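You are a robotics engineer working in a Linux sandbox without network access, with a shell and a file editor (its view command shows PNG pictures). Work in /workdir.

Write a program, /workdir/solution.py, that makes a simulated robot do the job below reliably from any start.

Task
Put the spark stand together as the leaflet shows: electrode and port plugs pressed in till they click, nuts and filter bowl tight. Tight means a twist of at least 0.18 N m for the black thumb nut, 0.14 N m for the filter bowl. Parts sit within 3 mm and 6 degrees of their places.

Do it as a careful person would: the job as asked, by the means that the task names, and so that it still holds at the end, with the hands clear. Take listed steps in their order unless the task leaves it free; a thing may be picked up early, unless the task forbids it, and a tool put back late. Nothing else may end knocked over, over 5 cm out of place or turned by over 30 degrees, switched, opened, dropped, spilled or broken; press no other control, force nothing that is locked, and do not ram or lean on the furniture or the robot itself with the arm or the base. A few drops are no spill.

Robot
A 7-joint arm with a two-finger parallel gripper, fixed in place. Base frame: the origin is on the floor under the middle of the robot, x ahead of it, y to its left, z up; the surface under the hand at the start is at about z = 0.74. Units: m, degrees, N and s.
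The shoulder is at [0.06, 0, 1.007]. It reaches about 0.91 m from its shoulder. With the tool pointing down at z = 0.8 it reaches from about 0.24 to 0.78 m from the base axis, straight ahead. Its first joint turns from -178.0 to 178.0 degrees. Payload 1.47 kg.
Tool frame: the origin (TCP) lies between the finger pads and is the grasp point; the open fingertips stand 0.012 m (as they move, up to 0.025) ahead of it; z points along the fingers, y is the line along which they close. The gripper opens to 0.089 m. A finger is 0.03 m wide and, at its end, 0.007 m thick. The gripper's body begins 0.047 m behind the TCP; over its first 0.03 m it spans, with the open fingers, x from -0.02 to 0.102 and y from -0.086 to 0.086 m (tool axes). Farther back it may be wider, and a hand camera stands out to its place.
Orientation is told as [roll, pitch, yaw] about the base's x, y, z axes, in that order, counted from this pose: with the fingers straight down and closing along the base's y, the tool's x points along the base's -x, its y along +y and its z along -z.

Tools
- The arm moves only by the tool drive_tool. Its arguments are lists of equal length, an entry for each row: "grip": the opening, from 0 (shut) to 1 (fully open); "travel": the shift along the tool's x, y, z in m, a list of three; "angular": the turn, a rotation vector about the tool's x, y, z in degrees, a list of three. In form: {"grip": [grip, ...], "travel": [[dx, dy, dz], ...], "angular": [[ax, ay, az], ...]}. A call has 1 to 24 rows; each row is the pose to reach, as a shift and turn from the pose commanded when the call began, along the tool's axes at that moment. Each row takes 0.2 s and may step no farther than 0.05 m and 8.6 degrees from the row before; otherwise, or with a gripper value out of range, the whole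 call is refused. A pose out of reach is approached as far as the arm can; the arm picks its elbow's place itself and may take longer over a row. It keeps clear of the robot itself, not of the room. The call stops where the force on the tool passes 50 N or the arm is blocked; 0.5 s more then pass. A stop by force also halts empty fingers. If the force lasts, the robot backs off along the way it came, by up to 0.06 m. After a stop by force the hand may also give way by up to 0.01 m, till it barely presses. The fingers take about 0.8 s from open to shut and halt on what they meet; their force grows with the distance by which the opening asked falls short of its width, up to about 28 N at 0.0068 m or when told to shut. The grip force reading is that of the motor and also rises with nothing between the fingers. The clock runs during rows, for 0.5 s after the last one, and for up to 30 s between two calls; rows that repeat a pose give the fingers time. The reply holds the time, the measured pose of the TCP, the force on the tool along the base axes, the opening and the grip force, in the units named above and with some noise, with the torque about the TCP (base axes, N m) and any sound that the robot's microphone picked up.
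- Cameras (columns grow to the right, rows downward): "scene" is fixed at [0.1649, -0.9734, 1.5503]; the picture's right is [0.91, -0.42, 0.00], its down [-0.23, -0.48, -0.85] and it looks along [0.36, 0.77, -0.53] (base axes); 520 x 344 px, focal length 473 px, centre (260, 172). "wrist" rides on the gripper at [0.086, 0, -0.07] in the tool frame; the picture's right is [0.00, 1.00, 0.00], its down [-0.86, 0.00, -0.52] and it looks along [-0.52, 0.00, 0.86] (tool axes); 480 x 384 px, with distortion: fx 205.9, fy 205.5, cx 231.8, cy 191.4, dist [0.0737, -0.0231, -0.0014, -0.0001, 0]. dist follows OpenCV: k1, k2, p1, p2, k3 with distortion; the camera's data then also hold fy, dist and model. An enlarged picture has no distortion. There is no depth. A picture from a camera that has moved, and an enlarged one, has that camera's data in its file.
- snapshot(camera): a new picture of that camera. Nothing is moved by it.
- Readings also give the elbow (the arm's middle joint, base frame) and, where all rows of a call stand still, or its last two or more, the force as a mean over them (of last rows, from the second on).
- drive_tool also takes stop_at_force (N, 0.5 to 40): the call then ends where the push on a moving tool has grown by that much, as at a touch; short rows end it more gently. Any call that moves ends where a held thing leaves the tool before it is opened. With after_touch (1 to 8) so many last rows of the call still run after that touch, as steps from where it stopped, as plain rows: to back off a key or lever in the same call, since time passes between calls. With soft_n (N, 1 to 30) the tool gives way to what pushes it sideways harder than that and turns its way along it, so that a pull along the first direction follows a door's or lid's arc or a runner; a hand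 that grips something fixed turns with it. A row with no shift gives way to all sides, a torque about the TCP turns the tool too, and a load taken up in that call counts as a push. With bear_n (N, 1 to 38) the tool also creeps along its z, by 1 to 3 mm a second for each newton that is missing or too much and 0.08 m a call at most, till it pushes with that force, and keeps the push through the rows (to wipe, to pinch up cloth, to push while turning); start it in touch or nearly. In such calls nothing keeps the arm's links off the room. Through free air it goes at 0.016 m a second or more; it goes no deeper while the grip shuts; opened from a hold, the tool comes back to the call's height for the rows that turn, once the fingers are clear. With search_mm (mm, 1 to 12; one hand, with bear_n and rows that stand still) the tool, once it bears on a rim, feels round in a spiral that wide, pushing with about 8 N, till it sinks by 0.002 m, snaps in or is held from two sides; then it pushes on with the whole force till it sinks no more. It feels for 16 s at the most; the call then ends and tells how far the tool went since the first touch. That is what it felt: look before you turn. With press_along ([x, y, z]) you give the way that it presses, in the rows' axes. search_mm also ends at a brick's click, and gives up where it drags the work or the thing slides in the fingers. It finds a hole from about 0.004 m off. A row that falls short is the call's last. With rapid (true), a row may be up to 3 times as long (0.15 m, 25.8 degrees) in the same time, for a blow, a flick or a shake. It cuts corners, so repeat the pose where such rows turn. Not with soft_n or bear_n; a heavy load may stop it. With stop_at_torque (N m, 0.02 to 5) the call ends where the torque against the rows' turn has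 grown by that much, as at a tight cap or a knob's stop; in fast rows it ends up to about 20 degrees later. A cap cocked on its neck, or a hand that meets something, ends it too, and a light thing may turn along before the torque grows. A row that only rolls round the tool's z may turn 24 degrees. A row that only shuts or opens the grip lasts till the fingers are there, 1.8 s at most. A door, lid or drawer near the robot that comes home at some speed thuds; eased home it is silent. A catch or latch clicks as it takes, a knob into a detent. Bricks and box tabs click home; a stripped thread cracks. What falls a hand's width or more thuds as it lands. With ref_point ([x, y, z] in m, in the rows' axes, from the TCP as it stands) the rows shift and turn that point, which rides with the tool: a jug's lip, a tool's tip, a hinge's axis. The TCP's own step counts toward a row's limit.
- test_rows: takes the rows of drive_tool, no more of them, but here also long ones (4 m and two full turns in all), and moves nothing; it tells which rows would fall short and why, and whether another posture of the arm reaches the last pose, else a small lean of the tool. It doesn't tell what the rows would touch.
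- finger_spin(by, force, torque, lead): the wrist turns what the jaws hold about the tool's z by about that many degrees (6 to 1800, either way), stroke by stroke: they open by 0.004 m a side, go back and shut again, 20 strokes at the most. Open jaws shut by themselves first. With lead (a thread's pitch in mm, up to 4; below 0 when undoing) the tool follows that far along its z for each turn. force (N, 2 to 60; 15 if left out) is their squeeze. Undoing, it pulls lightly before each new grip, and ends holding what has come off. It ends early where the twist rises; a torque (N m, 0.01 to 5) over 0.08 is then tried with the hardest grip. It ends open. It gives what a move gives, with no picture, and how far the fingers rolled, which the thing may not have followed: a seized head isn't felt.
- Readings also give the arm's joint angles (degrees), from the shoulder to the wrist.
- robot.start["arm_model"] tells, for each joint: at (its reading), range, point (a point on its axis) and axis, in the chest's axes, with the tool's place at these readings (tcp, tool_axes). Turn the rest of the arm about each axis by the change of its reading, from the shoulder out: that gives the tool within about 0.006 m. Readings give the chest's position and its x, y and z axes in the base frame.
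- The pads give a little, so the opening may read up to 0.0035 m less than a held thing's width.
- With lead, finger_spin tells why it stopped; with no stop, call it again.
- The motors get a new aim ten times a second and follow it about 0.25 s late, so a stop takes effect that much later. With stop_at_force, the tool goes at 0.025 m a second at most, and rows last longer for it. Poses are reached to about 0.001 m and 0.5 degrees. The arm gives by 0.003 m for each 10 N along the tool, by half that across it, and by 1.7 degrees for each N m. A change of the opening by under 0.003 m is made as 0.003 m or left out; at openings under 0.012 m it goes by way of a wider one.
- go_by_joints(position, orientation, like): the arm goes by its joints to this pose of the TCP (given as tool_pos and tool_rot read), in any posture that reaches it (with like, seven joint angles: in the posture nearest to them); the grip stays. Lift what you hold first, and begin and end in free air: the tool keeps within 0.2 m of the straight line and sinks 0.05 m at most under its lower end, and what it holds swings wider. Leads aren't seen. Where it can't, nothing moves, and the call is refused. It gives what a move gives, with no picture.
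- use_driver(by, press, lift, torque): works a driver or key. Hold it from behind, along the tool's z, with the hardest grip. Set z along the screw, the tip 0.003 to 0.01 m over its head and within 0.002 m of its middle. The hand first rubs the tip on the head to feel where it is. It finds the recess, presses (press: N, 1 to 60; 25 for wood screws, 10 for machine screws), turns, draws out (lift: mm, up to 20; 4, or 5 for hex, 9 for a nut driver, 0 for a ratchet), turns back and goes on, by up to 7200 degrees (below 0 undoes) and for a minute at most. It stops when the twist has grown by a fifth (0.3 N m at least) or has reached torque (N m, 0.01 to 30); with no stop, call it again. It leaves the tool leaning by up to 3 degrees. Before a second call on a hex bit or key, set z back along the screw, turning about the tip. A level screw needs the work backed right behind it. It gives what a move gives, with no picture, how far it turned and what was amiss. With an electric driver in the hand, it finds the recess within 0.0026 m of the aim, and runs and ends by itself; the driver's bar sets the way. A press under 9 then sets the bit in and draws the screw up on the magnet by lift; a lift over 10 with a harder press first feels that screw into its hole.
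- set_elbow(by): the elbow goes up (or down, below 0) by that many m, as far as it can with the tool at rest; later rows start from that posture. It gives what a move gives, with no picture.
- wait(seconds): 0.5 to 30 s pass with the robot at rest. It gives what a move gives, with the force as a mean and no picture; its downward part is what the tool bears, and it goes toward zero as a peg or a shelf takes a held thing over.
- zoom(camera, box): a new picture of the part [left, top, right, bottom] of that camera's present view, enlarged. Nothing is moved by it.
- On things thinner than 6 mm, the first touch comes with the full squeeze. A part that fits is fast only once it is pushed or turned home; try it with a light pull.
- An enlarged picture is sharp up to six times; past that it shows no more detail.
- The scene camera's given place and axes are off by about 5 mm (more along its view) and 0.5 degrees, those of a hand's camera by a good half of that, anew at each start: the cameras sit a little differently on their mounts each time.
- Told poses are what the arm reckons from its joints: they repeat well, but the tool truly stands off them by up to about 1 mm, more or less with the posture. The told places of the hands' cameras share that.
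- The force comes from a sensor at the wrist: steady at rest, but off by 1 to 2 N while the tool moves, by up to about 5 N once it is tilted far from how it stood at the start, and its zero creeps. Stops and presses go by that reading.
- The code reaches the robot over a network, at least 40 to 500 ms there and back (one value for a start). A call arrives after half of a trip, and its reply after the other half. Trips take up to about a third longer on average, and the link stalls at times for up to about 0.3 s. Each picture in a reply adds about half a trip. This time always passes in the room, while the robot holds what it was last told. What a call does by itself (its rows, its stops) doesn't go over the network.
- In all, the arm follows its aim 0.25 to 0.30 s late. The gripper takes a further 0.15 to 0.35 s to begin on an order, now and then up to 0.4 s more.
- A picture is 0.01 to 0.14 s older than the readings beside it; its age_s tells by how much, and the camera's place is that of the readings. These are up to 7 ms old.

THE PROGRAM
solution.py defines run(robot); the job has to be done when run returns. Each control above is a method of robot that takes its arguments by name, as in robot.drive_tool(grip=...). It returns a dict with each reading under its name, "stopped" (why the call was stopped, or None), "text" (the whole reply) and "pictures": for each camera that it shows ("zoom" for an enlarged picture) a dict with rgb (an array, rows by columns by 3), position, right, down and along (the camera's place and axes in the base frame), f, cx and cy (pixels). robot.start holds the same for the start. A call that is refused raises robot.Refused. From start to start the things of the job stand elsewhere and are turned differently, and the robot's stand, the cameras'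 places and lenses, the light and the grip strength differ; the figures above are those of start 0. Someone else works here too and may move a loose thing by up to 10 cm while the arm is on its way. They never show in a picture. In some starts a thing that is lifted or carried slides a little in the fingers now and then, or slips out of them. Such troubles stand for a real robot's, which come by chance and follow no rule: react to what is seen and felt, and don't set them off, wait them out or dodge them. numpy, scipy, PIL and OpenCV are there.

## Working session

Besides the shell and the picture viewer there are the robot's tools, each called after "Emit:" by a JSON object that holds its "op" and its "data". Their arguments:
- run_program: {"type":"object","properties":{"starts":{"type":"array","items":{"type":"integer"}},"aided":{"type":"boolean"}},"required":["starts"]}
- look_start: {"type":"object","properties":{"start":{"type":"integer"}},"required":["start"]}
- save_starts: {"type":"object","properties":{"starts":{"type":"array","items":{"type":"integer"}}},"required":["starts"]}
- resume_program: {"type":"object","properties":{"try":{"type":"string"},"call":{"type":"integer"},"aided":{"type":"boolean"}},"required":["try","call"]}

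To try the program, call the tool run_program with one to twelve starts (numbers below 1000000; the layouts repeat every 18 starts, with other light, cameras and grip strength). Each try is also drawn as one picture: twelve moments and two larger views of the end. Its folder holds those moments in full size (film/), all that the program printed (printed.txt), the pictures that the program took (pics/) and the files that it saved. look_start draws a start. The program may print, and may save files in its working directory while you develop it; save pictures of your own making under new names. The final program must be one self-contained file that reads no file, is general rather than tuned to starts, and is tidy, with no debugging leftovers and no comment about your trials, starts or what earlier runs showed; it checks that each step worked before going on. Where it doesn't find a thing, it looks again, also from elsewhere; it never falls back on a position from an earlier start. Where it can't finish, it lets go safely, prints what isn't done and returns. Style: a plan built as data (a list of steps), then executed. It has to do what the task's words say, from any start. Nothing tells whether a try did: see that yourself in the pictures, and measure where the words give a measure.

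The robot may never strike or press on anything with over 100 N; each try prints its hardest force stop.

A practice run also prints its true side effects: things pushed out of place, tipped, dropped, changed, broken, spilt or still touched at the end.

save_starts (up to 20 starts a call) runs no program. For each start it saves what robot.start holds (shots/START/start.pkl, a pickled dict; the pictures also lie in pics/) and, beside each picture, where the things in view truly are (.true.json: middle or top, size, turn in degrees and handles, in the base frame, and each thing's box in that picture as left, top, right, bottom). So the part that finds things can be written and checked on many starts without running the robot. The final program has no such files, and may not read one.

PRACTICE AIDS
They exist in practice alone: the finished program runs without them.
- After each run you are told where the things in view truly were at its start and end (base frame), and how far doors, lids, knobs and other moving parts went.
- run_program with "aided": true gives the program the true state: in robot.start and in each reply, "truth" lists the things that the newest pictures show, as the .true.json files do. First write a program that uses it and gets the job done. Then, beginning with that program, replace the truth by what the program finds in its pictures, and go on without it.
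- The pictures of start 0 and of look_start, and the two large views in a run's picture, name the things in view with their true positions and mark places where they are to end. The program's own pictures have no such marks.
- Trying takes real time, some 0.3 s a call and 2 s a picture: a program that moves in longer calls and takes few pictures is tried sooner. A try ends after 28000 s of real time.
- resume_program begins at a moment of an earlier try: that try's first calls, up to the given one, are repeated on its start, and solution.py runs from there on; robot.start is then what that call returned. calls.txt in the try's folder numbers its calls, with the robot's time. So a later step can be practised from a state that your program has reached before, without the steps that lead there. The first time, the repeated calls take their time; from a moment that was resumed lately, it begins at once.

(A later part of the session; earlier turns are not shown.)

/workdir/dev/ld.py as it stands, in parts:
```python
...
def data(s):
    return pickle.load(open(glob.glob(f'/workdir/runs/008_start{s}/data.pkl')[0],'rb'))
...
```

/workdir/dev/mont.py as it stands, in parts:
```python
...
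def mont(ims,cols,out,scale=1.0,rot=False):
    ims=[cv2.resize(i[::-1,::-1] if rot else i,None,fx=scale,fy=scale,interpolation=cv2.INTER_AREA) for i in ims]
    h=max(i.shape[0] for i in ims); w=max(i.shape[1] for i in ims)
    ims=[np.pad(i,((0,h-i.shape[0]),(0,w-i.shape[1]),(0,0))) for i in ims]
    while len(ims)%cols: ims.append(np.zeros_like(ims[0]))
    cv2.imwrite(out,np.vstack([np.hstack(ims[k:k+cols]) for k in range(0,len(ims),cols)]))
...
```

```bash
cd /workdir; cat src/20_things.py src/30_views.py
```

```text
# ---------------------------------------------------------------------------
# What the things look like. Each has its origin under its middle, z up.
# ---------------------------------------------------------------------------

TABLE_HEIGHT = 740.0
BORE, STUDS, SLOT, FILTER_HEAD = (-52, 12), ((-92, 12), (-12, 12)), (30, 22), (88, 24)
PORT_IN, PORT_OUT = (32, -40), (92, -40)

BASE = Shape(
    [block(*BORE, 107.6, 57.6, 16, 40), block(*SLOT, 17.7, 41.5, 16, 36.1),
     Lathe([(23.7, 16), (23.7, 23.9), (15.2, 23.9), (15.2, 31.3), (4.45, 31.3), (4.45, 41.7), (3.5, 43.2)],
           (*FILTER_HEAD, 0)),
     *[Lathe([(4.35, 40), (4.35, 68.4), (2.9, 68.4), (2.9, 94.4), (2.3, 95.3)], (*at, 0)) for at in STUDS],
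     *[rod(9, 16, 28.2, *at) for at in (PORT_IN, PORT_OUT)],
     *[block(at[0], -58, 40.1, 9.15, 16.4, 16.4) for at in (PORT_IN, PORT_OUT)],
     block(-52, -43, 100.3, 12.4, 16.4, 16.4)],
    holes=[rod(15.2, 22.3, 40, *BORE), block(*SLOT, 8.6, 32.5, 16, 36.1),
           *[Lathe([(4.1, 16), (4.1, 27.3), (5.0, 28.2)], (*at, 0)) for at in (PORT_IN, PORT_OUT)]],
    plain=[block(0, 0, 250, 140, 0, 16)])

BOARD_THICKNESS = 10.0
BOARD = block(0, 0, 190, 230, 0, BOARD_THICKNESS)
CHAMBER_BOARD = Shape([BOARD, Lathe([(16, 10), (16, 14), (11, 14), (11, 28)], (50, -75, 0))],
                      plain=[rod(18, 10, 20, 45, -5), block(0, 72, 80, 30, 10, 20)])
ARGON_BOARD = Shape([BOARD, rod(12, 10, 22, 12, -75), rod(12, 10, 22, 67, -75)],
                    plain=[block(43, 0, 6, 24, 10, 20), block(57, 0, 6, 24, 10, 20)])

SHEET_SIZE, SHEET_SLOPE = (420.0, 297.0), 63.0
LEAFLET = Shape([Box((-210, y, 0), (210, y + 9, (y + 9) * math.tan(math.radians(SHEET_SLOPE))))
                 for y in range(0, 135, 9)] + [Box((-210, 135, 0), (210, 195, 10))])


@dataclass(frozen=True, eq=False)
class Kind:
    """A kind of loose part."""

    name: str
    shape: Shape
    colour: str
    widths: tuple           # across its x and y where it is gripped; one value if it is round
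    waist: tuple            # the heights between which it can be gripped
    tip: float              # where the fingertips best end when it is taken from above
    either_end: bool = False

    @property
    def round(self):
        return len(self.widths) == 1

    @property
    def height(self):
        return float(self.shape.points[:, 2].max())


def bore(radius, height, flare, depth):
    return Lathe([(radius + flare, 0), (radius, depth), (radius, height - depth), (radius + flare, height)])


PLUG_SHAPE = Shape([Lathe([(3, 0), (4, 2), (4, 10), (9, 10), (9, 28)])])
INSULATOR = Kind("ceramic insulator",
                 Shape([Lathe([(13.9, 0), (15, 2), (15, 32), (13.9, 34)])], [bore(6.2, 34, 1.0, 1.8)]),
                 "white", (30,), (2, 32), 20, either_end=True)
ELECTRODE = Kind("brass electrode",
                 Shape([Lathe([(5.9, 0), (5.9, 45), (3, 45), (3, 47.6), (0.75, 51)])]),
                 "brass", (12,), (2, 45), 35)
SEAL = Kind("sealing ring", Shape([rod(25, 0, 5)], [bore(15.5, 5, 0.85, 0.9)]),
            "black", (50,), (0, 5), 0.5, either_end=True)
CHAMBER_RING = Kind("copper chamber ring", Shape([rod(20.9, 0, 24)], [bore(15.4, 24, 1.0, 1.0)]),
                    "copper", (42,), (0, 24), 6, either_end=True)
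PLATE = Kind("sample table plate",
             Shape([block(0, 0, 105.8, 51.8, 0, 8)], [rod(6.7, 0, 8), rod(3.4, 0, 8, -40), rod(3.4, 0, 8, 40)]),
             "white", (106, 52), (0, 8), -3, either_end=True)
NUT = Kind("black thumb nut",
           Shape([Lathe([(8.5, 0), (8.5, 5), (13.2, 5), (13.2, 15)])], [rod(3.2, 0, 15)]),
           "black", (27.5,), (5, 15), 3)
SLIDE = Kind("window slide", Shape([block(0, 0, 7.9, 31.9, 0, 42)]), "yellow", (8, 32), (0, 42), 24)
CARTRIDGE = Kind("filter cartridge", Shape([rod(11.8, 0, 36)], [rod(5, 0, 36)]),
                 "white", (23.5,), (0, 36), 14, either_end=True)
BOWL = Kind("filter bowl", Shape([Lathe([(21, 0), (21, 49), (18, 53)])], [rod(16, 0, 48)]),
            "green", (42,), (0, 49), 27)
BLUE_PLUG = Kind("blue port plug", PLUG_SHAPE, "blue", (18,), (10, 28), 12)
RED_PLUG = Kind("red port plug", PLUG_SHAPE, "red", (18,), (10, 28), 12)

FULL_OPENING = 88.9
PAD_WIDTH, PAD_LENGTH = 30.0, 37.0
CAMERA_ON_TOOL = pose((86, 0, -70), np.array([[0, -0.8556, -0.5176], [1, 0, 0], [0, -0.5176, 0.8556]]))


def fingertip(opening):
    """How far the fingertips stand ahead of the TCP: their links swing forward as they close."""
    return math.sqrt(55.0 ** 2 - (opening / 2 - 9) ** 2) - 30.0


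def finger_boxes(opening):
    tip, inner = fingertip(opening), opening / 2
    spans = [(16, 7, tip - 40, tip), (12, 13, tip - 45, tip - 12), (13, 22, tip - 50, tip - 31),
             (13, 33, tip - 65, tip - 45), (13, 42, tip - 80, tip - 54)]
    return [Box((-half, min(side * inner, side * (inner + thick)), back),
                (half, max(side * inner, side * (inner + thick)), front))
            for half, thick, back, front in spans for side in (-1, 1)]


HAND_BODY = [Box((-24, -52, -85), (24, 52, -47)), Box((-40, -55, -150), (40, 55, -85)),
             Box((-60, -22, -140), (-36, 22, -82))]
CAMERA_BODY = [Box((70, -15, -100), (103, 15, -61)), Box((30, -6, -135), (85, 6, -90))]


@functools.lru_cache(maxsize=None)
def hand_skin(opening):
    """Points spread over the hand at a (whole) opening."""
    return np.vstack([box.skin(4.0 if i < 4 else 7.0) for i, box in enumerate(finger_boxes(opening))]
                     + [box.skin(9.0) for box in HAND_BODY + CAMERA_BODY])
# ---------------------------------------------------------------------------
# Pictures, and fitting known shapes to them.
# ---------------------------------------------------------------------------

class View:
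    """An undistorted picture with its camera. The mount is the camera's error on its bracket."""

    def __init__(self, picture, mount=np.eye(4), tool=None, opening=None):
        self.rgb = picture["rgb"]
        self.focal = picture["f"]
        self.centre = np.array([picture["cx"], picture["cy"]]) - 0.5
        self.size = np.array(self.rgb.shape[1::-1])
        self.told = pose(np.multiply(picture["position"], 1000),
                         squared_up(np.c_[picture["right"], picture["down"], picture["along"]]))
        self.tool, self.opening = tool, opening
        self.smooth = cv2.GaussianBlur(16 * np.sqrt(self.rgb.astype(np.float32) + 8), (0, 0), 0.9)
        self.remount(mount)

    def remount(self, mount):
        self.camera = self.told @ mount
        self.from_world = inverse(self.camera)
        self.eye = self.camera[:3, 3]

    def pixels(self, points):
        """Pixels of points that are given in the camera's own frame."""
        return points[..., :2] / np.maximum(points[..., 2:], 1.0) * self.focal + self.centre

    def project(self, points):
        return self.pixels(carry(self.from_world, points))

    def ground(self, pixels, height):
        """Where the rays through the pixels meet a level plane."""
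        pixels = np.asarray(pixels, float)
        rays = np.concatenate([(pixels - self.centre) / self.focal, np.ones((*pixels.shape[:-1], 1))], -1)
        rays = rays @ self.camera[:3, :3].T
        return self.eye + rays * (height - self.eye[2]) / np.minimum(rays[..., 2:], -1e-3)

    def shows(self, pixels, border=3):
        return ((pixels >= border) & (pixels < self.size - 1 - border)).all(-1)

    def silhouette(self, pieces, seen_from, into=None):
        """Mask of convex pieces whose pose in the camera's frame is given."""
        mask = np.zeros(self.rgb.shape[:2], np.uint8) if into is None else into
        for piece in pieces:
            points = carry(seen_from, piece)
            if points[:, 2].min() > 5:
                hull = cv2.convexHull(np.rint(self.pixels(points).clip(-8000, 8000) * 4).astype(np.int32))
                cv2.fillConvexPoly(mask, hull, 1, shift=2)
        return mask

    def profiles(self, image, pixels, normals, offsets):
        """The image along each normal, averaged a little along the edge."""
        along = normals[:, ::-1] * (-1, 1)
        total = 0
        for aside in (-2, 0, 2):
            spots = (pixels + aside * along)[:, None] + normals[:, None] * offsets[:, None]
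            total = total + cv2.remap(image, spots.astype(np.float32), None, cv2.INTER_LINEAR,
                                      borderMode=cv2.BORDER_REPLICATE)
        return total / 3

    def find_edges(self, pixels, normals, window):
        """Offsets to the likeliest picture edge along each normal, and how sure each is."""
        offsets = np.arange(-window - 1, window + 1.01, 0.5)
        profile = self.profiles(self.smooth, pixels, normals, offsets)
        contrast = np.linalg.norm(profile[:, 2:] - profile[:, :-2], axis=-1)
        offset, strength = nearest_peak(contrast, offsets[1:-1], window, 12)
        return offset, ((strength - 1.5) / 5).clip(0, 1)

    def find_outline(self, colour, pixels, normals, window, depth):
        """Offsets along each outward normal to where the colour ends, and how sure each is."""
        depth = max(2, round(depth))
        offsets = np.arange(-round(window) - depth, round(window) + depth + 1.0)
        running = np.cumsum(self.profiles(self.likeness(colour), pixels, normals, offsets), 1)
        drop = (2 * running[:, depth:-depth] - running[:, :-2 * depth] - running[:, 2 * depth:]) / depth
        offset, strength = nearest_peak(drop, offsets[depth:-depth] + 0.5, window, 0.7)
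        return offset, ((strength - 0.1) / 0.4).clip(0, 1)


def nearest_peak(curves, offsets, window, enough):
    """Place and height of each curve's best peak, with a liking for the middle."""
    inner = curves[:, 1:-1]
    peaks = (inner >= curves[:, :-2]) & (inner > curves[:, 2:])
    merit = np.where(peaks, np.minimum(inner, enough) * np.exp(-1.4 * (offsets[1:-1] / window) ** 2), 0)
    rows, best = np.arange(len(curves)), merit.argmax(1) + 1
    before, peak, after = (curves[rows, best + k] for k in (-1, 0, 1))
    between_samples = (0.5 * (before - after) / np.minimum(before - 2 * peak + after, -1e-6)).clip(-1, 1)
    return offsets[best] + between_samples * (offsets[1] - offsets[0]), np.where(merit.max(1) > 0, peak, 0)


@dataclass
class Sight:
    """One shape in one view. From a vector of unknowns, locate gives its pose and the camera's."""

    shape: Shape
    view: View
    locate: object
    cover: object = None        # relief of what may stand in front of it
    blocked: object = None      # mask of pixels that show something nearer

    def seen_from(self, unknowns):
        place, camera = self.locate(unknowns)
        return inverse(camera) @ place

    def samples(self, unknowns):
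        """Its visible edge points, their pixels, their normals in the picture, and pixels per mm."""
        place, camera = self.locate(unknowns)
        seen_from, eye = inverse(camera) @ place, carry(inverse(place), camera[:3, 3])
        scale = self.view.focal / max(carry(seen_from, self.shape.middle)[2], 20.0)
        points, tangents = self.shape.edges(eye, max(1.0, 4 / scale, self.shape.reach / 50))
        pixels = self.view.pixels(carry(seen_from, points))
        along = self.view.pixels(carry(seen_from, points + 0.1 * tangents)) - pixels
        keep = self.view.shows(pixels) & (np.linalg.norm(along, axis=1) > 0.025 * scale)
        if self.blocked is not None:
            keep[keep] = look_up(self.blocked, pixels[keep]) == 0
        if self.cover is not None:
            keep &= ~self.cover.hides(carry(place, points), camera[:3, 3])
        return points[keep], pixels[keep], unit(along[keep])[:, ::-1] * (-1, 1), scale

    def matches(self, unknowns, window, colour=None):
        """Edge points with the picture's edges (or the colour's outline) that go with them."""
        points, pixels, normals, scale = self.samples(unknowns)
        if colour and len(points):
            mask = self.view.silhouette(self.shape.pieces, self.seen_from(unknowns))
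            side = (look_up(mask, pixels - 2 * normals).astype(int) - look_up(mask, pixels + 2 * normals))
            points, pixels, normals = points[side != 0], pixels[side != 0], (normals * side[:, None])[side != 0]
        if not len(points):
            return None
        if colour:
            offsets, weights = self.view.find_outline(colour, pixels, normals, max(window * scale, 3), 2 * scale)
        else:
            offsets, weights = self.view.find_edges(pixels, normals, max(window * scale, 1.5))
        return points, pixels, normals / scale, offsets / scale, weights

    def support(self, unknowns):
        """The share of its edges that the picture bears out."""
        _, pixels, normals, scale = self.samples(unknowns)
        if len(pixels) < 12:
            return 0.0
        offsets, weights = self.view.find_edges(pixels, normals, max(0.8 * scale, 2.0))
        return float(np.mean(weights * np.exp(-0.5 * (offsets / max(0.3 * scale, 0.7)) ** 2)))


def look_up(image, pixels):
    cells = np.rint(pixels).astype(int)
    return image[cells[:, 1].clip(0, image.shape[0] - 1), cells[:, 0].clip(0, image.shape[1] - 1)]


def fit(sights, spread, windows, colour=None, start=None):
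    """The unknowns that lay the shapes best on the pictures; spread is how far each may be from 0."""
    prior = 1 / np.asarray(spread, float) ** 2
    unknowns = np.zeros(len(prior)) if start is None else np.array(start, float)
    for window in windows:
        slopes, gaps, weights = [], [], []
        for sight in sights:
            matched = sight.matches(unknowns, window, colour)
            if matched:
                points, pixels, normals, offsets, sureness = matched
                moved = np.array([sight.view.pixels(carry(sight.seen_from(unknowns + 0.01 * step), points))
                                  for step in np.eye(len(prior))])
                slopes.append(((moved - pixels) * normals).sum(-1).T / 0.01)
                gaps.append(offsets)
                weights.append(sureness)
        if not slopes:
            break
        slope, gap, weight = np.vstack(slopes), np.concatenate(gaps), np.concatenate(weights)
        change = np.zeros(len(prior))
        for leeway in (1.0, 0.6, 0.4, 0.35, 0.35):
            trust = weight / (1 + ((slope @ change - gap) / (leeway * window)) ** 2) / (0.3 + window) ** 2
            change = np.linalg.solve(slope.T @ (slope * trust[:, None]) + np.diag(prior),
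                                     slope.T @ (trust * gap) - prior * unknowns)
        unknowns = unknowns + change
    return unknowns
```

```bash
cd /workdir; cat src/50_arm.py dev/log.py dev/ld.py dev/mont.py
```

```text
# ---------------------------------------------------------------------------
# The arm and the room it moves in.
# ---------------------------------------------------------------------------

class Setback(Exception):
    """Something did not go as meant; the step is looked at and tried afresh."""


class Relief:
    """Height map of the table and of what stands on it."""

    CELL, BORDER = 1.5, 90.0

    def __init__(self, things, table):
        pieces = [carry(place, piece) for shape, place in things for piece in shape.pieces]
        spread = np.vstack(pieces or [np.zeros((1, 3))])[:, :2]
        self.origin = spread.min(0) - self.BORDER
        columns, rows = ((spread.max(0) + self.BORDER - self.origin) / self.CELL).astype(int)
        heights = np.full((rows, columns), table, np.float32)
        for piece in sorted(pieces, key=lambda p: p[:, 2].max()):
            cells = np.rint((piece[:, :2] - self.origin) / self.CELL).astype(np.int32)
            cv2.fillConvexPoly(heights, cv2.convexHull(cells), float(piece[:, 2].max()))
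        self.grown = {0: heights}

    def height(self, points, margin=0):
        """The height of the highest thing within the margin of each point."""
        if margin not in self.grown:
            size = 2 * round(margin / self.CELL) + 1
            form = cv2.MORPH_ELLIPSE if margin < 20 else cv2.MORPH_RECT
            self.grown[margin] = cv2.dilate(self.grown[0], cv2.getStructuringElement(form, (size, size)))
        heights = self.grown[margin]
        cells = np.rint((points[..., :2] - self.origin) / self.CELL).astype(int)
        return heights[cells[..., 1].clip(0, heights.shape[0] - 1), cells[..., 0].clip(0, heights.shape[1] - 1)]

    def hides(self, points, eye):
        """Which of the points the map hides from the eye."""
        rays = points[:, None] + unit(eye - points)[:, None] * np.arange(2.0, 90.0, 2.5)[:, None]
        return (rays[..., 2] < self.height(rays) - 0.5).any(1)

    def headroom(self, tools, points, margin):
        """For each tool pose, by how much points that ride on the tool stay over the map."""
        result = []
        for tool in tools:
            placed = carry(tool, points)
            result.append((placed[:, 2] - self.height(placed, margin)).min())
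        return np.array(result)

    def elbow_room(self, tool, points):
        """How far points on the tool stay from things beside them (coarsely); 0 if they touch."""
        placed, room = carry(tool, points), 0
        for margin in (1.5, 3, 6, 10):
            if (placed[:, 2] - self.height(placed, margin)).min() < 0.9:
                break
            room = margin
        return room


class Kinematics:
    """The arm's joints, for telling which poses it takes with ease."""

    LOW = np.array([-165.0, -100, -165, 40, -160, -85, -162])
    HIGH = np.array([165.0, 100, 165, 170, 160, 160, 162])

    def __init__(self, start):
        model = start["arm_model"]
        chest = pose(np.multiply(start["chest position"], 1000), np.transpose(start["chest axes"]))
        self.readings = np.array(model["at"])
        self.pivots = carry(chest, np.multiply(model["point"], 1000))
        self.axes = unit(model["axis"]) @ chest[:3, :3].T
        self.tool = chest @ pose(np.multiply(model["tcp"], 1000), squared_up(np.transpose(model["tool_axes"])))
        self.shoulder = self.pivots[0]

    def forward(self, joints):
        """Tool poses, joint pivots and joint axes for many sets of joint angles."""
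        count = len(joints)
        rotation, offset = np.tile(np.eye(3), (count, 1, 1)), np.zeros((count, 3))
        pivots, axes = np.zeros((2, count, 7, 3))
        for j in range(7):
            axes[:, j] = rotation @ self.axes[j]
            pivots[:, j] = rotation @ self.pivots[j] + offset
            step = Rotation.from_rotvec(axes[:, j] * (joints[:, j, None] - self.readings[j]), degrees=True)
            rotation = step.as_matrix() @ rotation
            offset = step.apply(offset - pivots[:, j]) + pivots[:, j]
        tools = np.tile(np.eye(4), (count, 1, 1))
        tools[:, :3, :3] = rotation @ self.tool[:3, :3]
        tools[:, :3, 3] = rotation @ self.tool[:3, 3] + offset
        return tools, pivots, axes

    def solve(self, goals):
        """Elbow-up joint angles for each goal, the pivots, and the degrees left to the nearest limit."""
        goals = np.asarray(goals)
        joints = np.tile([0.0, 25, 0, 90, 0, 65, 0], (len(goals), 1))
        wrists = goals[:, :3, 3] - 200 * goals[:, :3, 2] - self.shoulder
        joints[:, 0] = np.degrees(np.arctan2(wrists[:, 1], wrists[:, 0]))
        joints[:, 6] = wrapped(180 + joints[:, 0] - [yaw_and_tilt(goal)[0] for goal in goals])
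        free = [0, 1, 3, 4, 5, 6]
        for _ in range(25):
            tools, pivots, axes = self.forward(joints)
            twist = Rotation.from_matrix(goals[:, :3, :3] @ tools[:, :3, :3].transpose(0, 2, 1)).as_rotvec()
            error = np.c_[goals[:, :3, 3] - tools[:, :3, 3], 300 * twist]
            miss = np.linalg.norm(error, axis=1)
            if miss.max() < 0.5:
                break
            slope = np.concatenate([np.cross(axes, tools[:, None, :3, 3] - pivots), 300 * axes], 2)[:, free]
            damped = slope @ slope.transpose(0, 2, 1) + np.eye(6) * (100 + 30 * miss)[:, None, None]
            joints[:, free] += np.degrees(np.linalg.solve(damped, slope @ error[..., None])[..., 0]).clip(-25, 25)
            joints[:, 3] = np.maximum(joints[:, 3], 28)
        joints[:, 6] = wrapped(joints[:, 6])
        slack = np.minimum(joints - self.LOW, self.HIGH - joints)
        slack[miss > 2] = -99
        return joints, pivots, slack


def squared_up(matrix):
    u, _, v = np.linalg.svd(matrix)
    return u @ v


def yaw_and_tilt(tool):
    """Splits the tool's attitude into a yaw and a tilt (a rotation vector in the yawed frame)."""
    attitude = tool[:3, :3] @ TOOL_DOWN
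    tilt = swing(Z, attitude[:, 2])
    yaw = bearing((tilt.T @ attitude)[:, 0])
    return yaw, turn(-yaw * Z) @ turn_of(tilt)


def between(start, goal, share):
    rotation = turn(turn_of(start[:3, :3].T @ goal[:3, :3]) * share)
    return pose(start[:3, 3] + share * (goal[:3, 3] - start[:3, 3]), start[:3, :3] @ rotation)


def straight(start, goal, step=40.0):
    count = max(norm(goal[:3, 3] - start[:3, 3]) / step, norm(turn_of(inverse(start) @ goal)) / 7.5)
    count = max(1, math.ceil(count))
    return [between(start, goal, (i + 1) / count) for i in range(count)]


class Arm:
    """The robot's controls, in terms of poses."""

    def __init__(self, robot):
        self.robot = robot
        self.kinematics = Kinematics(robot.start)
        self.heard = ""
        self.take(robot.start)
        self.aim = self.tool
        self.grip = self.opening

    def take(self, reply):
        attitude = Rotation.from_euler("xyz", reply["tool_rot"], degrees=True).as_matrix()
        self.tool = pose(np.multiply(reply["tool_pos"], 1000), attitude @ TOOL_DOWN)
        self.joints = np.array(reply["joint angles"])
        self.opening = reply["opening"] * 1000
        self.force = np.array(reply.get("mean force", reply["wrist_force"]))
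        self.heard += " ".join(str(value) for key, value in reply.items() if "sound" in key)
        return reply

    def follow(self, path, **options):
        """Drives through closely spaced poses; tells why it stopped early, if it did."""
        for first in range(0, len(path), 24):
            rows = [inverse(self.aim) @ goal for goal in path[first:first + 24]]
            reply = self.take(self.robot.drive_tool(
                grip=[min(self.grip / FULL_OPENING, 1.0)] * len(rows),
                travel=[(row[:3, 3] / 1000).tolist() for row in rows],
                angular=[turn_of(row).tolist() for row in rows], **options))
            self.aim = self.aim @ rows[-1]
            astray = norm(self.aim[:3, 3] - self.tool[:3, 3]) > 15 or norm(turn_of(inverse(self.aim) @ self.tool)) > 4
            if reply["stopped"] or astray or "bear_n" in options:
                self.aim = self.tool
            if reply["stopped"] or astray:
                return reply["stopped"] or "out of reach"
        return None

    def line(self, goal, step=40.0, **options):
        return self.follow(straight(self.aim, goal, step), **options)

        self.grip = opening
        return self.follow([self.aim] * 2)

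    def settle(self, goal, tolerance=0.2):
        """Corrects the aim until the tool reads as being at the goal."""
        for _ in range(4):
            shift, twist = goal[:3, 3] - self.tool[:3, 3], turn_of(goal @ inverse(self.tool))
            if norm(shift[:2]) < tolerance and abs(shift[2]) < 3 * tolerance and norm(twist) < 0.35:
                break
            stop = self.line(nudged(self.aim, np.r_[shift, twist]))
            if stop:
                return stop
        return None

    def ease(self, tools, relief):
        """For each tool pose, its joint angles and how many degrees it is from being awkward."""
        joints, pivots, slack = self.kinematics.solve(tools)
        wrist = np.stack([pivots[:, 5], pivots[:, 6], (pivots[:, 3] + 3 * pivots[:, 5]) / 4], 1)
        low = (wrist[..., 2] - relief.height(wrist, 55)).min(1) < 70
        return joints, np.where(low, -99, slack.min(1))

    def routes(self, goal):
        """Level ways to the goal, as lists of poses: the direct one, then one nearer to the robot."""
        (yaw, tilt), (end_yaw, end_tilt) = yaw_and_tilt(self.aim), yaw_and_tilt(goal)
        start, end = self.aim[:3, 3], goal[:3, 3]
        joints = self.kinematics.solve([goal])[0][0]
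        sweep = wrapped(bearing(end - self.kinematics.shoulder) - bearing(start - self.kinematics.shoulder))
        expected = yaw + sweep - (joints[6] - self.joints[6])
        end_yaw = expected + wrapped(end_yaw - expected)
        first, last = np.r_[start, yaw, tilt], np.r_[end, end_yaw, end_tilt]
        level = np.r_[1, 1, 1, 1, 0, 0, 0]

        def drawn_in(stop):
            out = np.r_[stop[:2], 0.0]
            return np.r_[stop[:3] - unit(out) * (norm(out) - np.clip(norm(out), 420, 560)), stop[3:]] * level

        wide_swing = abs(end_yaw - yaw) > 60 and max(norm(tilt), norm(end_tilt)) > 30
        for stops in ([first, first * level, last * level, last] if wide_swing else [first, last],
                      [first, drawn_in(first), drawn_in(last), last]):
            route = [self.aim]
            for a, b in zip(stops, stops[1:]):
                count = math.ceil(max(norm((b - a)[:3]) / 35, norm((b - a)[3:]) / 7.5, 1))
                route += [pose(s[:3], turn(Z * s[3]) @ turn(s[4:]) @ TOOL_DOWN)
                          for s in np.linspace(a, b, count + 1)[1:]]
            yield route

    def travel(self, goal, relief, load=()):
        """Goes up just clear of everything on the way, across, and down to the goal."""
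        body = np.vstack([hand_skin(round(self.opening)), *load])
        for route in self.routes(goal):
            heights = np.array([p[2, 3] for p in route])
            needed = heights - relief.headroom(route, body, 18) + 14
            rising, falling = np.maximum.accumulate(needed), np.maximum.accumulate(needed[::-1])[::-1]
            heights = np.maximum(heights, maximum_filter1d(np.minimum(rising, falling), 7, mode="nearest"))
            route = [shifted(p, Z * (height - p[2, 3])) for p, height in zip(route, heights)]
            if self.kinematics.solve(route)[2][:, :6].min() > -8:
                break
        path, here = [], self.aim
        for there in route + [goal]:
            if not np.allclose(here, there, atol=1e-3):
                path += straight(here, there)
            here = there
        stop = self.follow(path)
        if stop:
            raise Setback(f"the arm was stopped on its way: {stop}")

# ---- dev only ----
import pickle, time, traceback
class Logged:
    def __init__(s, robot):
        s.r=robot; s.start=robot.start; s.Refused=robot.Refused; s.n=0; s.f=open('log.txt','w'); s.truth={}; s.note(robot.start); s.t0=time.time(); s.last=robot.start; s.pics={}
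    def note(s,r):
        t=r.get('truth') or []
        t=t['things'] if isinstance(t,dict) else t
        s.now=t
        for x in t: s.truth[x['name']]=x
    def say(s,*a):
        print(*a,file=s.f,flush=True)
    def __getattr__(s,name):
        def call(**k):
            try: r=getattr(s.r,name)(**k)
            except s.Refused as e:
                s.say('REFUSED',name,e); raise
            s.n+=1; s.note(r)
            opt={a:(np.round(b,3).tolist() if not isinstance(b,str) else b) for a,b in k.items() if a not in('grip','travel','angular')}
            if 'grip' in k: opt=dict(n=len(k['grip']),g=round(k['grip'][-1]*88.9,1),d=np.round(np.array(k['travel'][-1])*1000,1).tolist(),**opt)
            if 'tool_pos' in r and name not in('zoom','snapshot'):
                s.last=r
                ex={a:b for a,b in r.items() if b is not None and a not in('text','clock','tool_pos','tool_rot','wrist_force','mean force','torque','opening','gripper_force','joint angles','elbow',"joints allow a turn about the tool's z of",'chest position','chest axes','truth','pictures')}
                s.say(f"{s.n} {r['clock']} {name[:5]} {opt} -> {np.round(np.array(r['tool_pos'])*1000,1).tolist()} {r['tool_rot']} F{r.get('mean force',r['wrist_force'])} T{r['torque']} o{r['opening']*1000:.1f} g{r['gripper_force']} q{[round(a) for a in r['joint angles']]}",ex or '')
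            else: s.say(s.n,name,opt)
            return r
        return call
import glob,pickle,sys,time
for _f in sorted(glob.glob('/workdir/src/*.py')): exec(compile(open(_f).read(),_f,'exec'))
sys.path.insert(0,'/workdir/dev')
from mont import mont
def data(s):
    return pickle.load(open(glob.glob(f'/workdir/runs/008_start{s}/data.pkl')[0],'rb'))
SS=[18,19,20,21,24,27,28,29,31,32,34,35]
def alltruth(D):
    th=[]
    for d in D:
        for t in d['truth']:
            if not any(t['name']==u['name'] and norm(np.subtract(t['centre'],u['centre']))<.012 for u in th): th.append(t)
    return th
import cv2,glob,sys,numpy as np
def mont(ims,cols,out,scale=1.0,rot=False):
    ims=[cv2.resize(i[::-1,::-1] if rot else i,None,fx=scale,fy=scale,interpolation=cv2.INTER_AREA) for i in ims]
    h=max(i.shape[0] for i in ims); w=max(i.shape[1] for i in ims)
    ims=[np.pad(i,((0,h-i.shape[0]),(0,w-i.shape[1]),(0,0))) for i in ims]
    while len(ims)%cols: ims.append(np.zeros_like(ims[0]))
    cv2.imwrite(out,np.vstack([np.hstack(ims[k:k+cols]) for k in range(0,len(ims),cols)]))
if __name__=='__main__':
    pat,cols,scale=sys.argv[1],int(sys.argv[2]),float(sys.argv[3])
    fs=sorted(glob.glob(pat))
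    if len(sys.argv)>4: fs=eval('fs[%s]'%sys.argv[4])
    ims=[]
    for f in fs:
        im=cv2.imread(f)[::-1,::-1].copy() if 'scene' not in f and 'film' not in f else cv2.imread(f)
        cv2.putText(im,f.split('/')[-1][:-4],(4,16),0,.5,(0,255,255),1); ims.append(im)
    mont(ims,cols,'pics/m.png',scale)
```

```bash
cd /workdir; cat dev/collect.py; cat dev/colours.py | head -60; cat shots/0/pics/000_scene.true.json | head -c 2500; ls shots/0 shots/0/pics
```

```text
def aimbox(K,pixel_dir,span):
    u=K['cx']+K['f']*pixel_dir[0]/pixel_dir[2]; v=K['cy']+K['f']*pixel_dir[1]/pixel_dir[2]
    w=float(np.clip(K['f']*span/pixel_dir[2],80,480)); h=w*.8
    l=float(np.clip(u-w/2,0,480-w)); t=float(np.clip(v-h/2,0,384-h))
    return [l,t,l+w,t+h]
def run(robot):
    robot=Logged(robot); arm=Arm(robot); K=robot.start['pictures']['wrist']; out=[]; rng=np.random.default_rng(int(abs(arm.tool[0,3])*10))
    def shot(tag,P,span):
        d=carry(inverse(arm.tool@CAMERA_ON_TOOL),P)
        r=robot.zoom(camera='wrist',box=aimbox(K,d,span))
        out.append(dict(tag=tag,pic=r['pictures']['zoom'],tool=arm.tool,opening=arm.opening,truth=robot.now,P=P))
    def over(P,dist,yaw,lean,ray):
        R=hand_axes(yaw,lean); c=CAMERA_ON_TOOL[:3,3]+CAMERA_ON_TOOL[:3,:3]@unit([np.tan(np.radians(ray[0])),np.tan(np.radians(ray[1])),1])*dist
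        return pose(P-R@c,R)
    B=np.array(robot.truth['spark stand base']['centre'])*1000; b=bearing(B)
    rel=Relief([],900)
    try:
        arm.travel(pose(heading(b)*470+Z*1130,hand_axes(b+180,25)),rel)
        r=robot.zoom(camera='wrist',box=[0,0,480,384]); out.append(dict(tag='wide',pic=r['pictures']['zoom'],tool=arm.tool,opening=arm.opening,truth=robot.now,P=B))
        r=robot.snapshot(camera='scene'); out.append(dict(tag='scene',pic=r['pictures']['scene'],tool=None,opening=None,truth=robot.now,P=B))
        th=[t for t in out[0]['truth']]; th+=[t for t in out[1]['truth'] if not any(np.allclose(t['centre'],u['centre']) and t['name']==u['name'] for u in th)]
        boxes=[(Shape([block(0,0,t['size'][0]*1000,t['size'][1]*1000,0,(t['foot_top_z'][1]-.74)*1000)]),pose(np.r_[np.array(t['centre'][:2])*1000,740],turn(Z*t['yaw']))) for t in th if 'leaf' not in t['name']]
        lf=robot.truth.get('spark stand leaflet')
        if lf: boxes.append((LEAFLET,pose(np.r_[np.array(lf['centre'][:2])*1000,740],turn(Z*lf['yaw']))@pose((0,-100,0))))
        else: boxes.append((LEAFLET,pose(np.r_[B[:2],740],turn(Z*(b-90)))@pose((0,130,0))))
        rel=Relief(boxes,740)
        def look(tag,P,dist,span,slant,avoid=None):
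            c=[over(P,dist,yaw,lean,(a,e)) for yaw in range(0,360,30) for lean in(0,20) for a in(-25,0,25) for e in(-22,-8)]
            eyes=np.array([unit((t@CAMERA_ON_TOOL)[:3,3]-P) for t in c])
            q,e=arm.ease(c,rel); hr=rel.headroom(c,hand_skin(89),18)
            cost=abs(np.degrees(np.arccos(eyes[:,2]))-slant)*4+abs(q-arm.joints)[:,6]*.3+np.array([norm(t[:3,3]-arm.tool[:3,3]) for t in c])*.1+1e4*((e<5)|(hr<20))
            i=cost.argmin()
            if cost[i]>1e4: print('no view',tag); return
            arm.travel(c[i],rel); shot(tag,P,span)
        for n in('spark chamber board','argon line board','spark stand base'):
            if n in robot.truth:
                P=np.array(robot.truth[n]['centre'])*1000; P[2]=755
                shot(n,P,420)
        P=B.copy(); P[2]=770
        for yaw,lean,dist in((180,20,250),(100,5,210),(35,0,260),(-35,15,210),(-100,-10,230)):
            t=over(P,dist,b+yaw,lean,(0,-8)); e=arm.ease([t],rel)[1][0]
            if e>0 and rel.headroom([t],hand_skin(89),18)[0]>20: arm.travel(t,rel); shot('cal',P,290)
            else: print('skip',yaw)
        for t in sorted(th,key=lambda t:bearing(t['centre'])):
            if any(w in t['name'] for w in('base','board','rest','stand')): continue
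            P=np.array(t['centre'])*1000
            span=max(t['size'])*1000*1.25+70
            look(t['name'],P,200,span,0); look(t['name'],P,170,span,42)
    except Exception: traceback.print_exc()
    pickle.dump(out,open('data.pkl','wb')); print(len(out),'pictures',round(time.time()-robot.t0))
exec(open('/workdir/dev/ld.py').read())
import collections
C=collections.defaultdict(list)
KINDS={k.name:k for k in (INSULATOR,ELECTRODE,SEAL,CHAMBER_RING,PLATE,NUT,SLIDE,CARTRIDGE,BOWL,BLUE_PLUG,RED_PLUG)}
rng=np.random.default_rng(0)
def feat(v,gain=None):
    im=cv2.GaussianBlur(v.rgb.astype(np.float32),(0,0),1.0)
    L=np.log(im+12); return np.dstack([L[...,0]-L[...,1],L[...,2]-L[...,1],np.log(im.max(2)+12)])
for s in SS:
    D=data(s); th=alltruth(D); ref=None
    for d in D:
        if d['tag']=='scene': continue
        v=View(d['pic']); F=feat(v)
        if ref is None:
            m=(F[...,0]<-.1)&(F[...,0]>-.4)&(abs(F[...,1])<.2); ref=np.median(F[m],0)-[-.19,-.01,5]
        F=F-ref
        ppm=v.f if 0 else v.focal/norm(v.eye-d['P'])
        hand=cv2.dilate(v.silhouette(Shape(finger_boxes(89)).pieces,v.from_world@d['tool']),np.ones((25,25),np.uint8))>0
        masks=[]
        for t in th:
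            c=np.array(t['centre'])*1000; n=t['name']; sz=np.array(t['size'])*1000
            if 'leaf' in n: continue
            P=pose(c-Z*sz[2]/2,turn(Z*t['yaw']))
            def sil(sh,P=P): return v.silhouette(sh.pieces,v.from_world@P)
            if 'base' in n:
                masks+=[('olive',sil(Shape([BASE.plain[0]])),0),('x',sil(Shape(BASE.solids)),1),('block',sil(Shape(BASE.solids[:1])),2),('head',sil(Shape(BASE.solids[2:3])),2),('y',sil(Shape(BASE.solids[3:5])),3)]
            elif 'board' in n: masks+=[('board',sil(Shape([BOARD])),0)]
            elif n in KINDS and t['tilt']<3:
                m=sil(KINDS[n].shape)
                if 'ring' in n: masks.append(('x',m.copy(),1)); m&=1-cv2.dilate(v.silhouette([rod(16,0,KINDS[n].height).pieces()[0][24:]],v.from_world@P),np.ones((3,3)))
                masks.append((n,m,3 if 'elec' not in n else 4))
            elif n in KINDS:
                r=min(sz)/2*.75; masks+=[('x',sil(Shape([rod(max(sz)/1.5,0,sz[2])])),1),(n,sil(Shape([rod(r,-r/2,r/2)]),pose(c)),3)]
            else: masks.append((n,sil(Shape([rod(sz[0]/2,0,sz[2])])),2))
        k=lambda mm:cv2.getStructuringElement(cv2.MORPH_ELLIPSE,(2*int(mm*ppm)+1,)*2)
        for n,m,pr in masks:
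            if not m.any() or n in'xy': continue
            e=cv2.erode(m,k(5 if pr==0 else 2.5))>0
            for n2,m2,p2 in masks:
                if m2 is not m and (p2>pr or p2==pr) and m2.any(): e&=cv2.dilate(m2,k(4))==0
            e&=~hand
            if e.sum()>30 and d['tag']!='wide' and (n in('olive','board','block','head','plug stand') or n==d['tag'] or 'board' in d['tag']): C[n].append(F[e][rng.integers(0,e.sum(),60)])
        if d['tag'] in KINDS:
            e=~hand
            for n2,m2,p2 in masks: e&=cv2.dilate(m2,k(5))==0
            e&=(F[...,0]<-.05)
            if e.sum()>3000: C['table'].append(F[e][rng.integers(0,e.sum(),60)])
C={k:np.vstack(c) for k,c in C.items()}
pickle.dump(C,open('/workdir/dev/colours.pkl','wb'))
for k,c in C.items(): print('%-20s'%k,len(c),*[np.percentile(c[:,i],[3,15,50,85,97]).round(2).tolist() for i in range(3)])
{"time_s": 0.0, "things": [{"name": "spark stand base", "centre": [0.647, 0.01, 0.788], "size": [0.25, 0.14, 0.095], "yaw": -92.0, "tilt": 0, "foot_top_z": [0.74, 0.835], "box": [231, 164, 311, 240]}, {"name": "ceramic insulator", "centre": [0.54, 0.353, 0.767], "size": [0.03, 0.03, 0.034], "yaw": -96.0, "tilt": 0, "foot_top_z": [0.75, 0.784], "box": [189, 149, 199, 162]}, {"name": "sealing ring", "centre": [0.632, 0.233, 0.762], "size": [0.05, 0.048, 0.005], "yaw": -91.0, "tilt": 0, "foot_top_z": [0.76, 0.765], "box": [226, 162, 242, 172]}, {"name": "copper chamber ring", "centre": [0.634, 0.328, 0.762], "size": [0.042, 0.04, 0.024], "yaw": -91.0, "tilt": 0, "foot_top_z": [0.75, 0.774], "box": [217, 147, 230, 160]}, {"name": "sample table plate", "centre": [0.71, 0.277, 0.764], "size": [0.106, 0.052, 0.008], "yaw": -91.0, "tilt": 0, "foot_top_z": [0.76, 0.768], "box": [237, 146, 264, 165]}, {"name": "window slide",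 "centre": [0.64, -0.3, 0.771], "size": [0.008, 0.032, 0.042], "yaw": -90.0, "tilt": 0, "foot_top_z": [0.75, 0.792], "box": [318, 260, 332, 280]}, {"name": "filter cartridge", "centre": [0.62, -0.167, 0.768], "size": [0.024, 0.023, 0.036], "yaw": -56.0, "tilt": 0, "foot_top_z": [0.75, 0.786], "box": [285, 232, 295, 249]}, {"name": "brass electrode", "centre": [0.562, 0.23, 0.779], "size": [0.012, 0.012, 0.051], "yaw": -91.0, "tilt": 0, "foot_top_z": [0.754, 0.805], "box": [211, 161, 216, 172]}, {"name": "black thumb nut", "centre": [0.672, -0.222, 0.757], "size": [0.028, 0.028, 0.015], "yaw": 37.0, "tilt": 0, "foot_top_z": [0.75, 0.765], "box": [313, 245, 325, 255]}, {"name": "black thumb nut", "centre": [0.712, -0.158, 0.757], "size": [0.028, 0.028, 0.015], "yaw": -8.0, "tilt": 0, "foot_top_z": [0.75, 0.765], "box": [314, 226, 325, 236]}, {"name": "filter bowl", "centre": [0.565, -0.21, 0.771], "size": [0.042, 0.042, 0.053], "yaw": 4.0, "tilt": 89, "foot_top_z": [0.745, 0.797], "box": [266, 244, 292, 270]}, {"name": "blue port plug", "centre": [0.544, -0.156, 0.759], "size": [0.018, 0.018, 0.028], "yaw": 72.0, "tilt": 90, "foot_top_z": [0.748, 0.769], "box": [255, 245, 267, 253]}, {"name": "red port plug", "centre": [0.752, -0.341, 0.759], "size": [0.018, 0.018, 0.028], "yaw": 21.0, "tilt": 90, "foot_top_z": [0.748, 0.769], "box": [369, 266, 382, 276]}, {"name": "electrode rest", "centre": [0.562, 0.23, 0.759], "size": [0.032, 0.032, 0.018], "yaw": -91.0, "tilt": 0, "foot_top_z": [0.75, 0.768], "box": [209, 169, 219, 179]}, {"name": "spark chamshots/0:
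pics
start.pkl

shots/0/pics:
000_scene.json
000_scene.png
000_scene.true.json
000_wrist.json
000_wrist.png
000_wrist.true.json
```

View /workdir/start0/pics/000_scene.png

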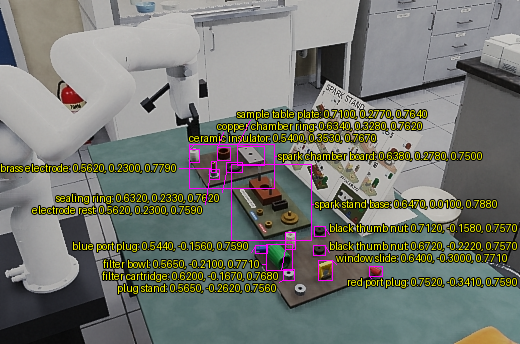

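```bash
cd /workdir; cat > dev/t1.py <<'E'
exec(open('/workdir/dev/ld.py').read())
D=data(18)
print([d['tag'] for d in D])
ims=[d['pic']['rgb'][...,::-1].copy() for d in D if d['tag']!='scene']
mont(ims[:9],3,'pics/m.png',1.0,rot=True)
E
python3 dev/t1.py
```

```text
['wide', 'scene', 'argon line board', 'spark stand base', 'cal', 'cal', 'cal', 'cal', 'cal', 'window slide', 'window slide', 'red port plug', 'red port plug', 'filter bowl', 'filter bowl', 'black thumb nut', 'black thumb nut', 'blue port plug', 'blue port plug', 'filter cartridge', 'filter cartridge', 'black thumb nut', 'black thumb nut', 'sealing ring', 'sealing ring', 'sample table plate', 'sample table plate', 'brass electrode', 'brass electrode', 'copper chamber ring', 'copper chamber ring', 'ceramic insulator', 'ceramic insulator']
```

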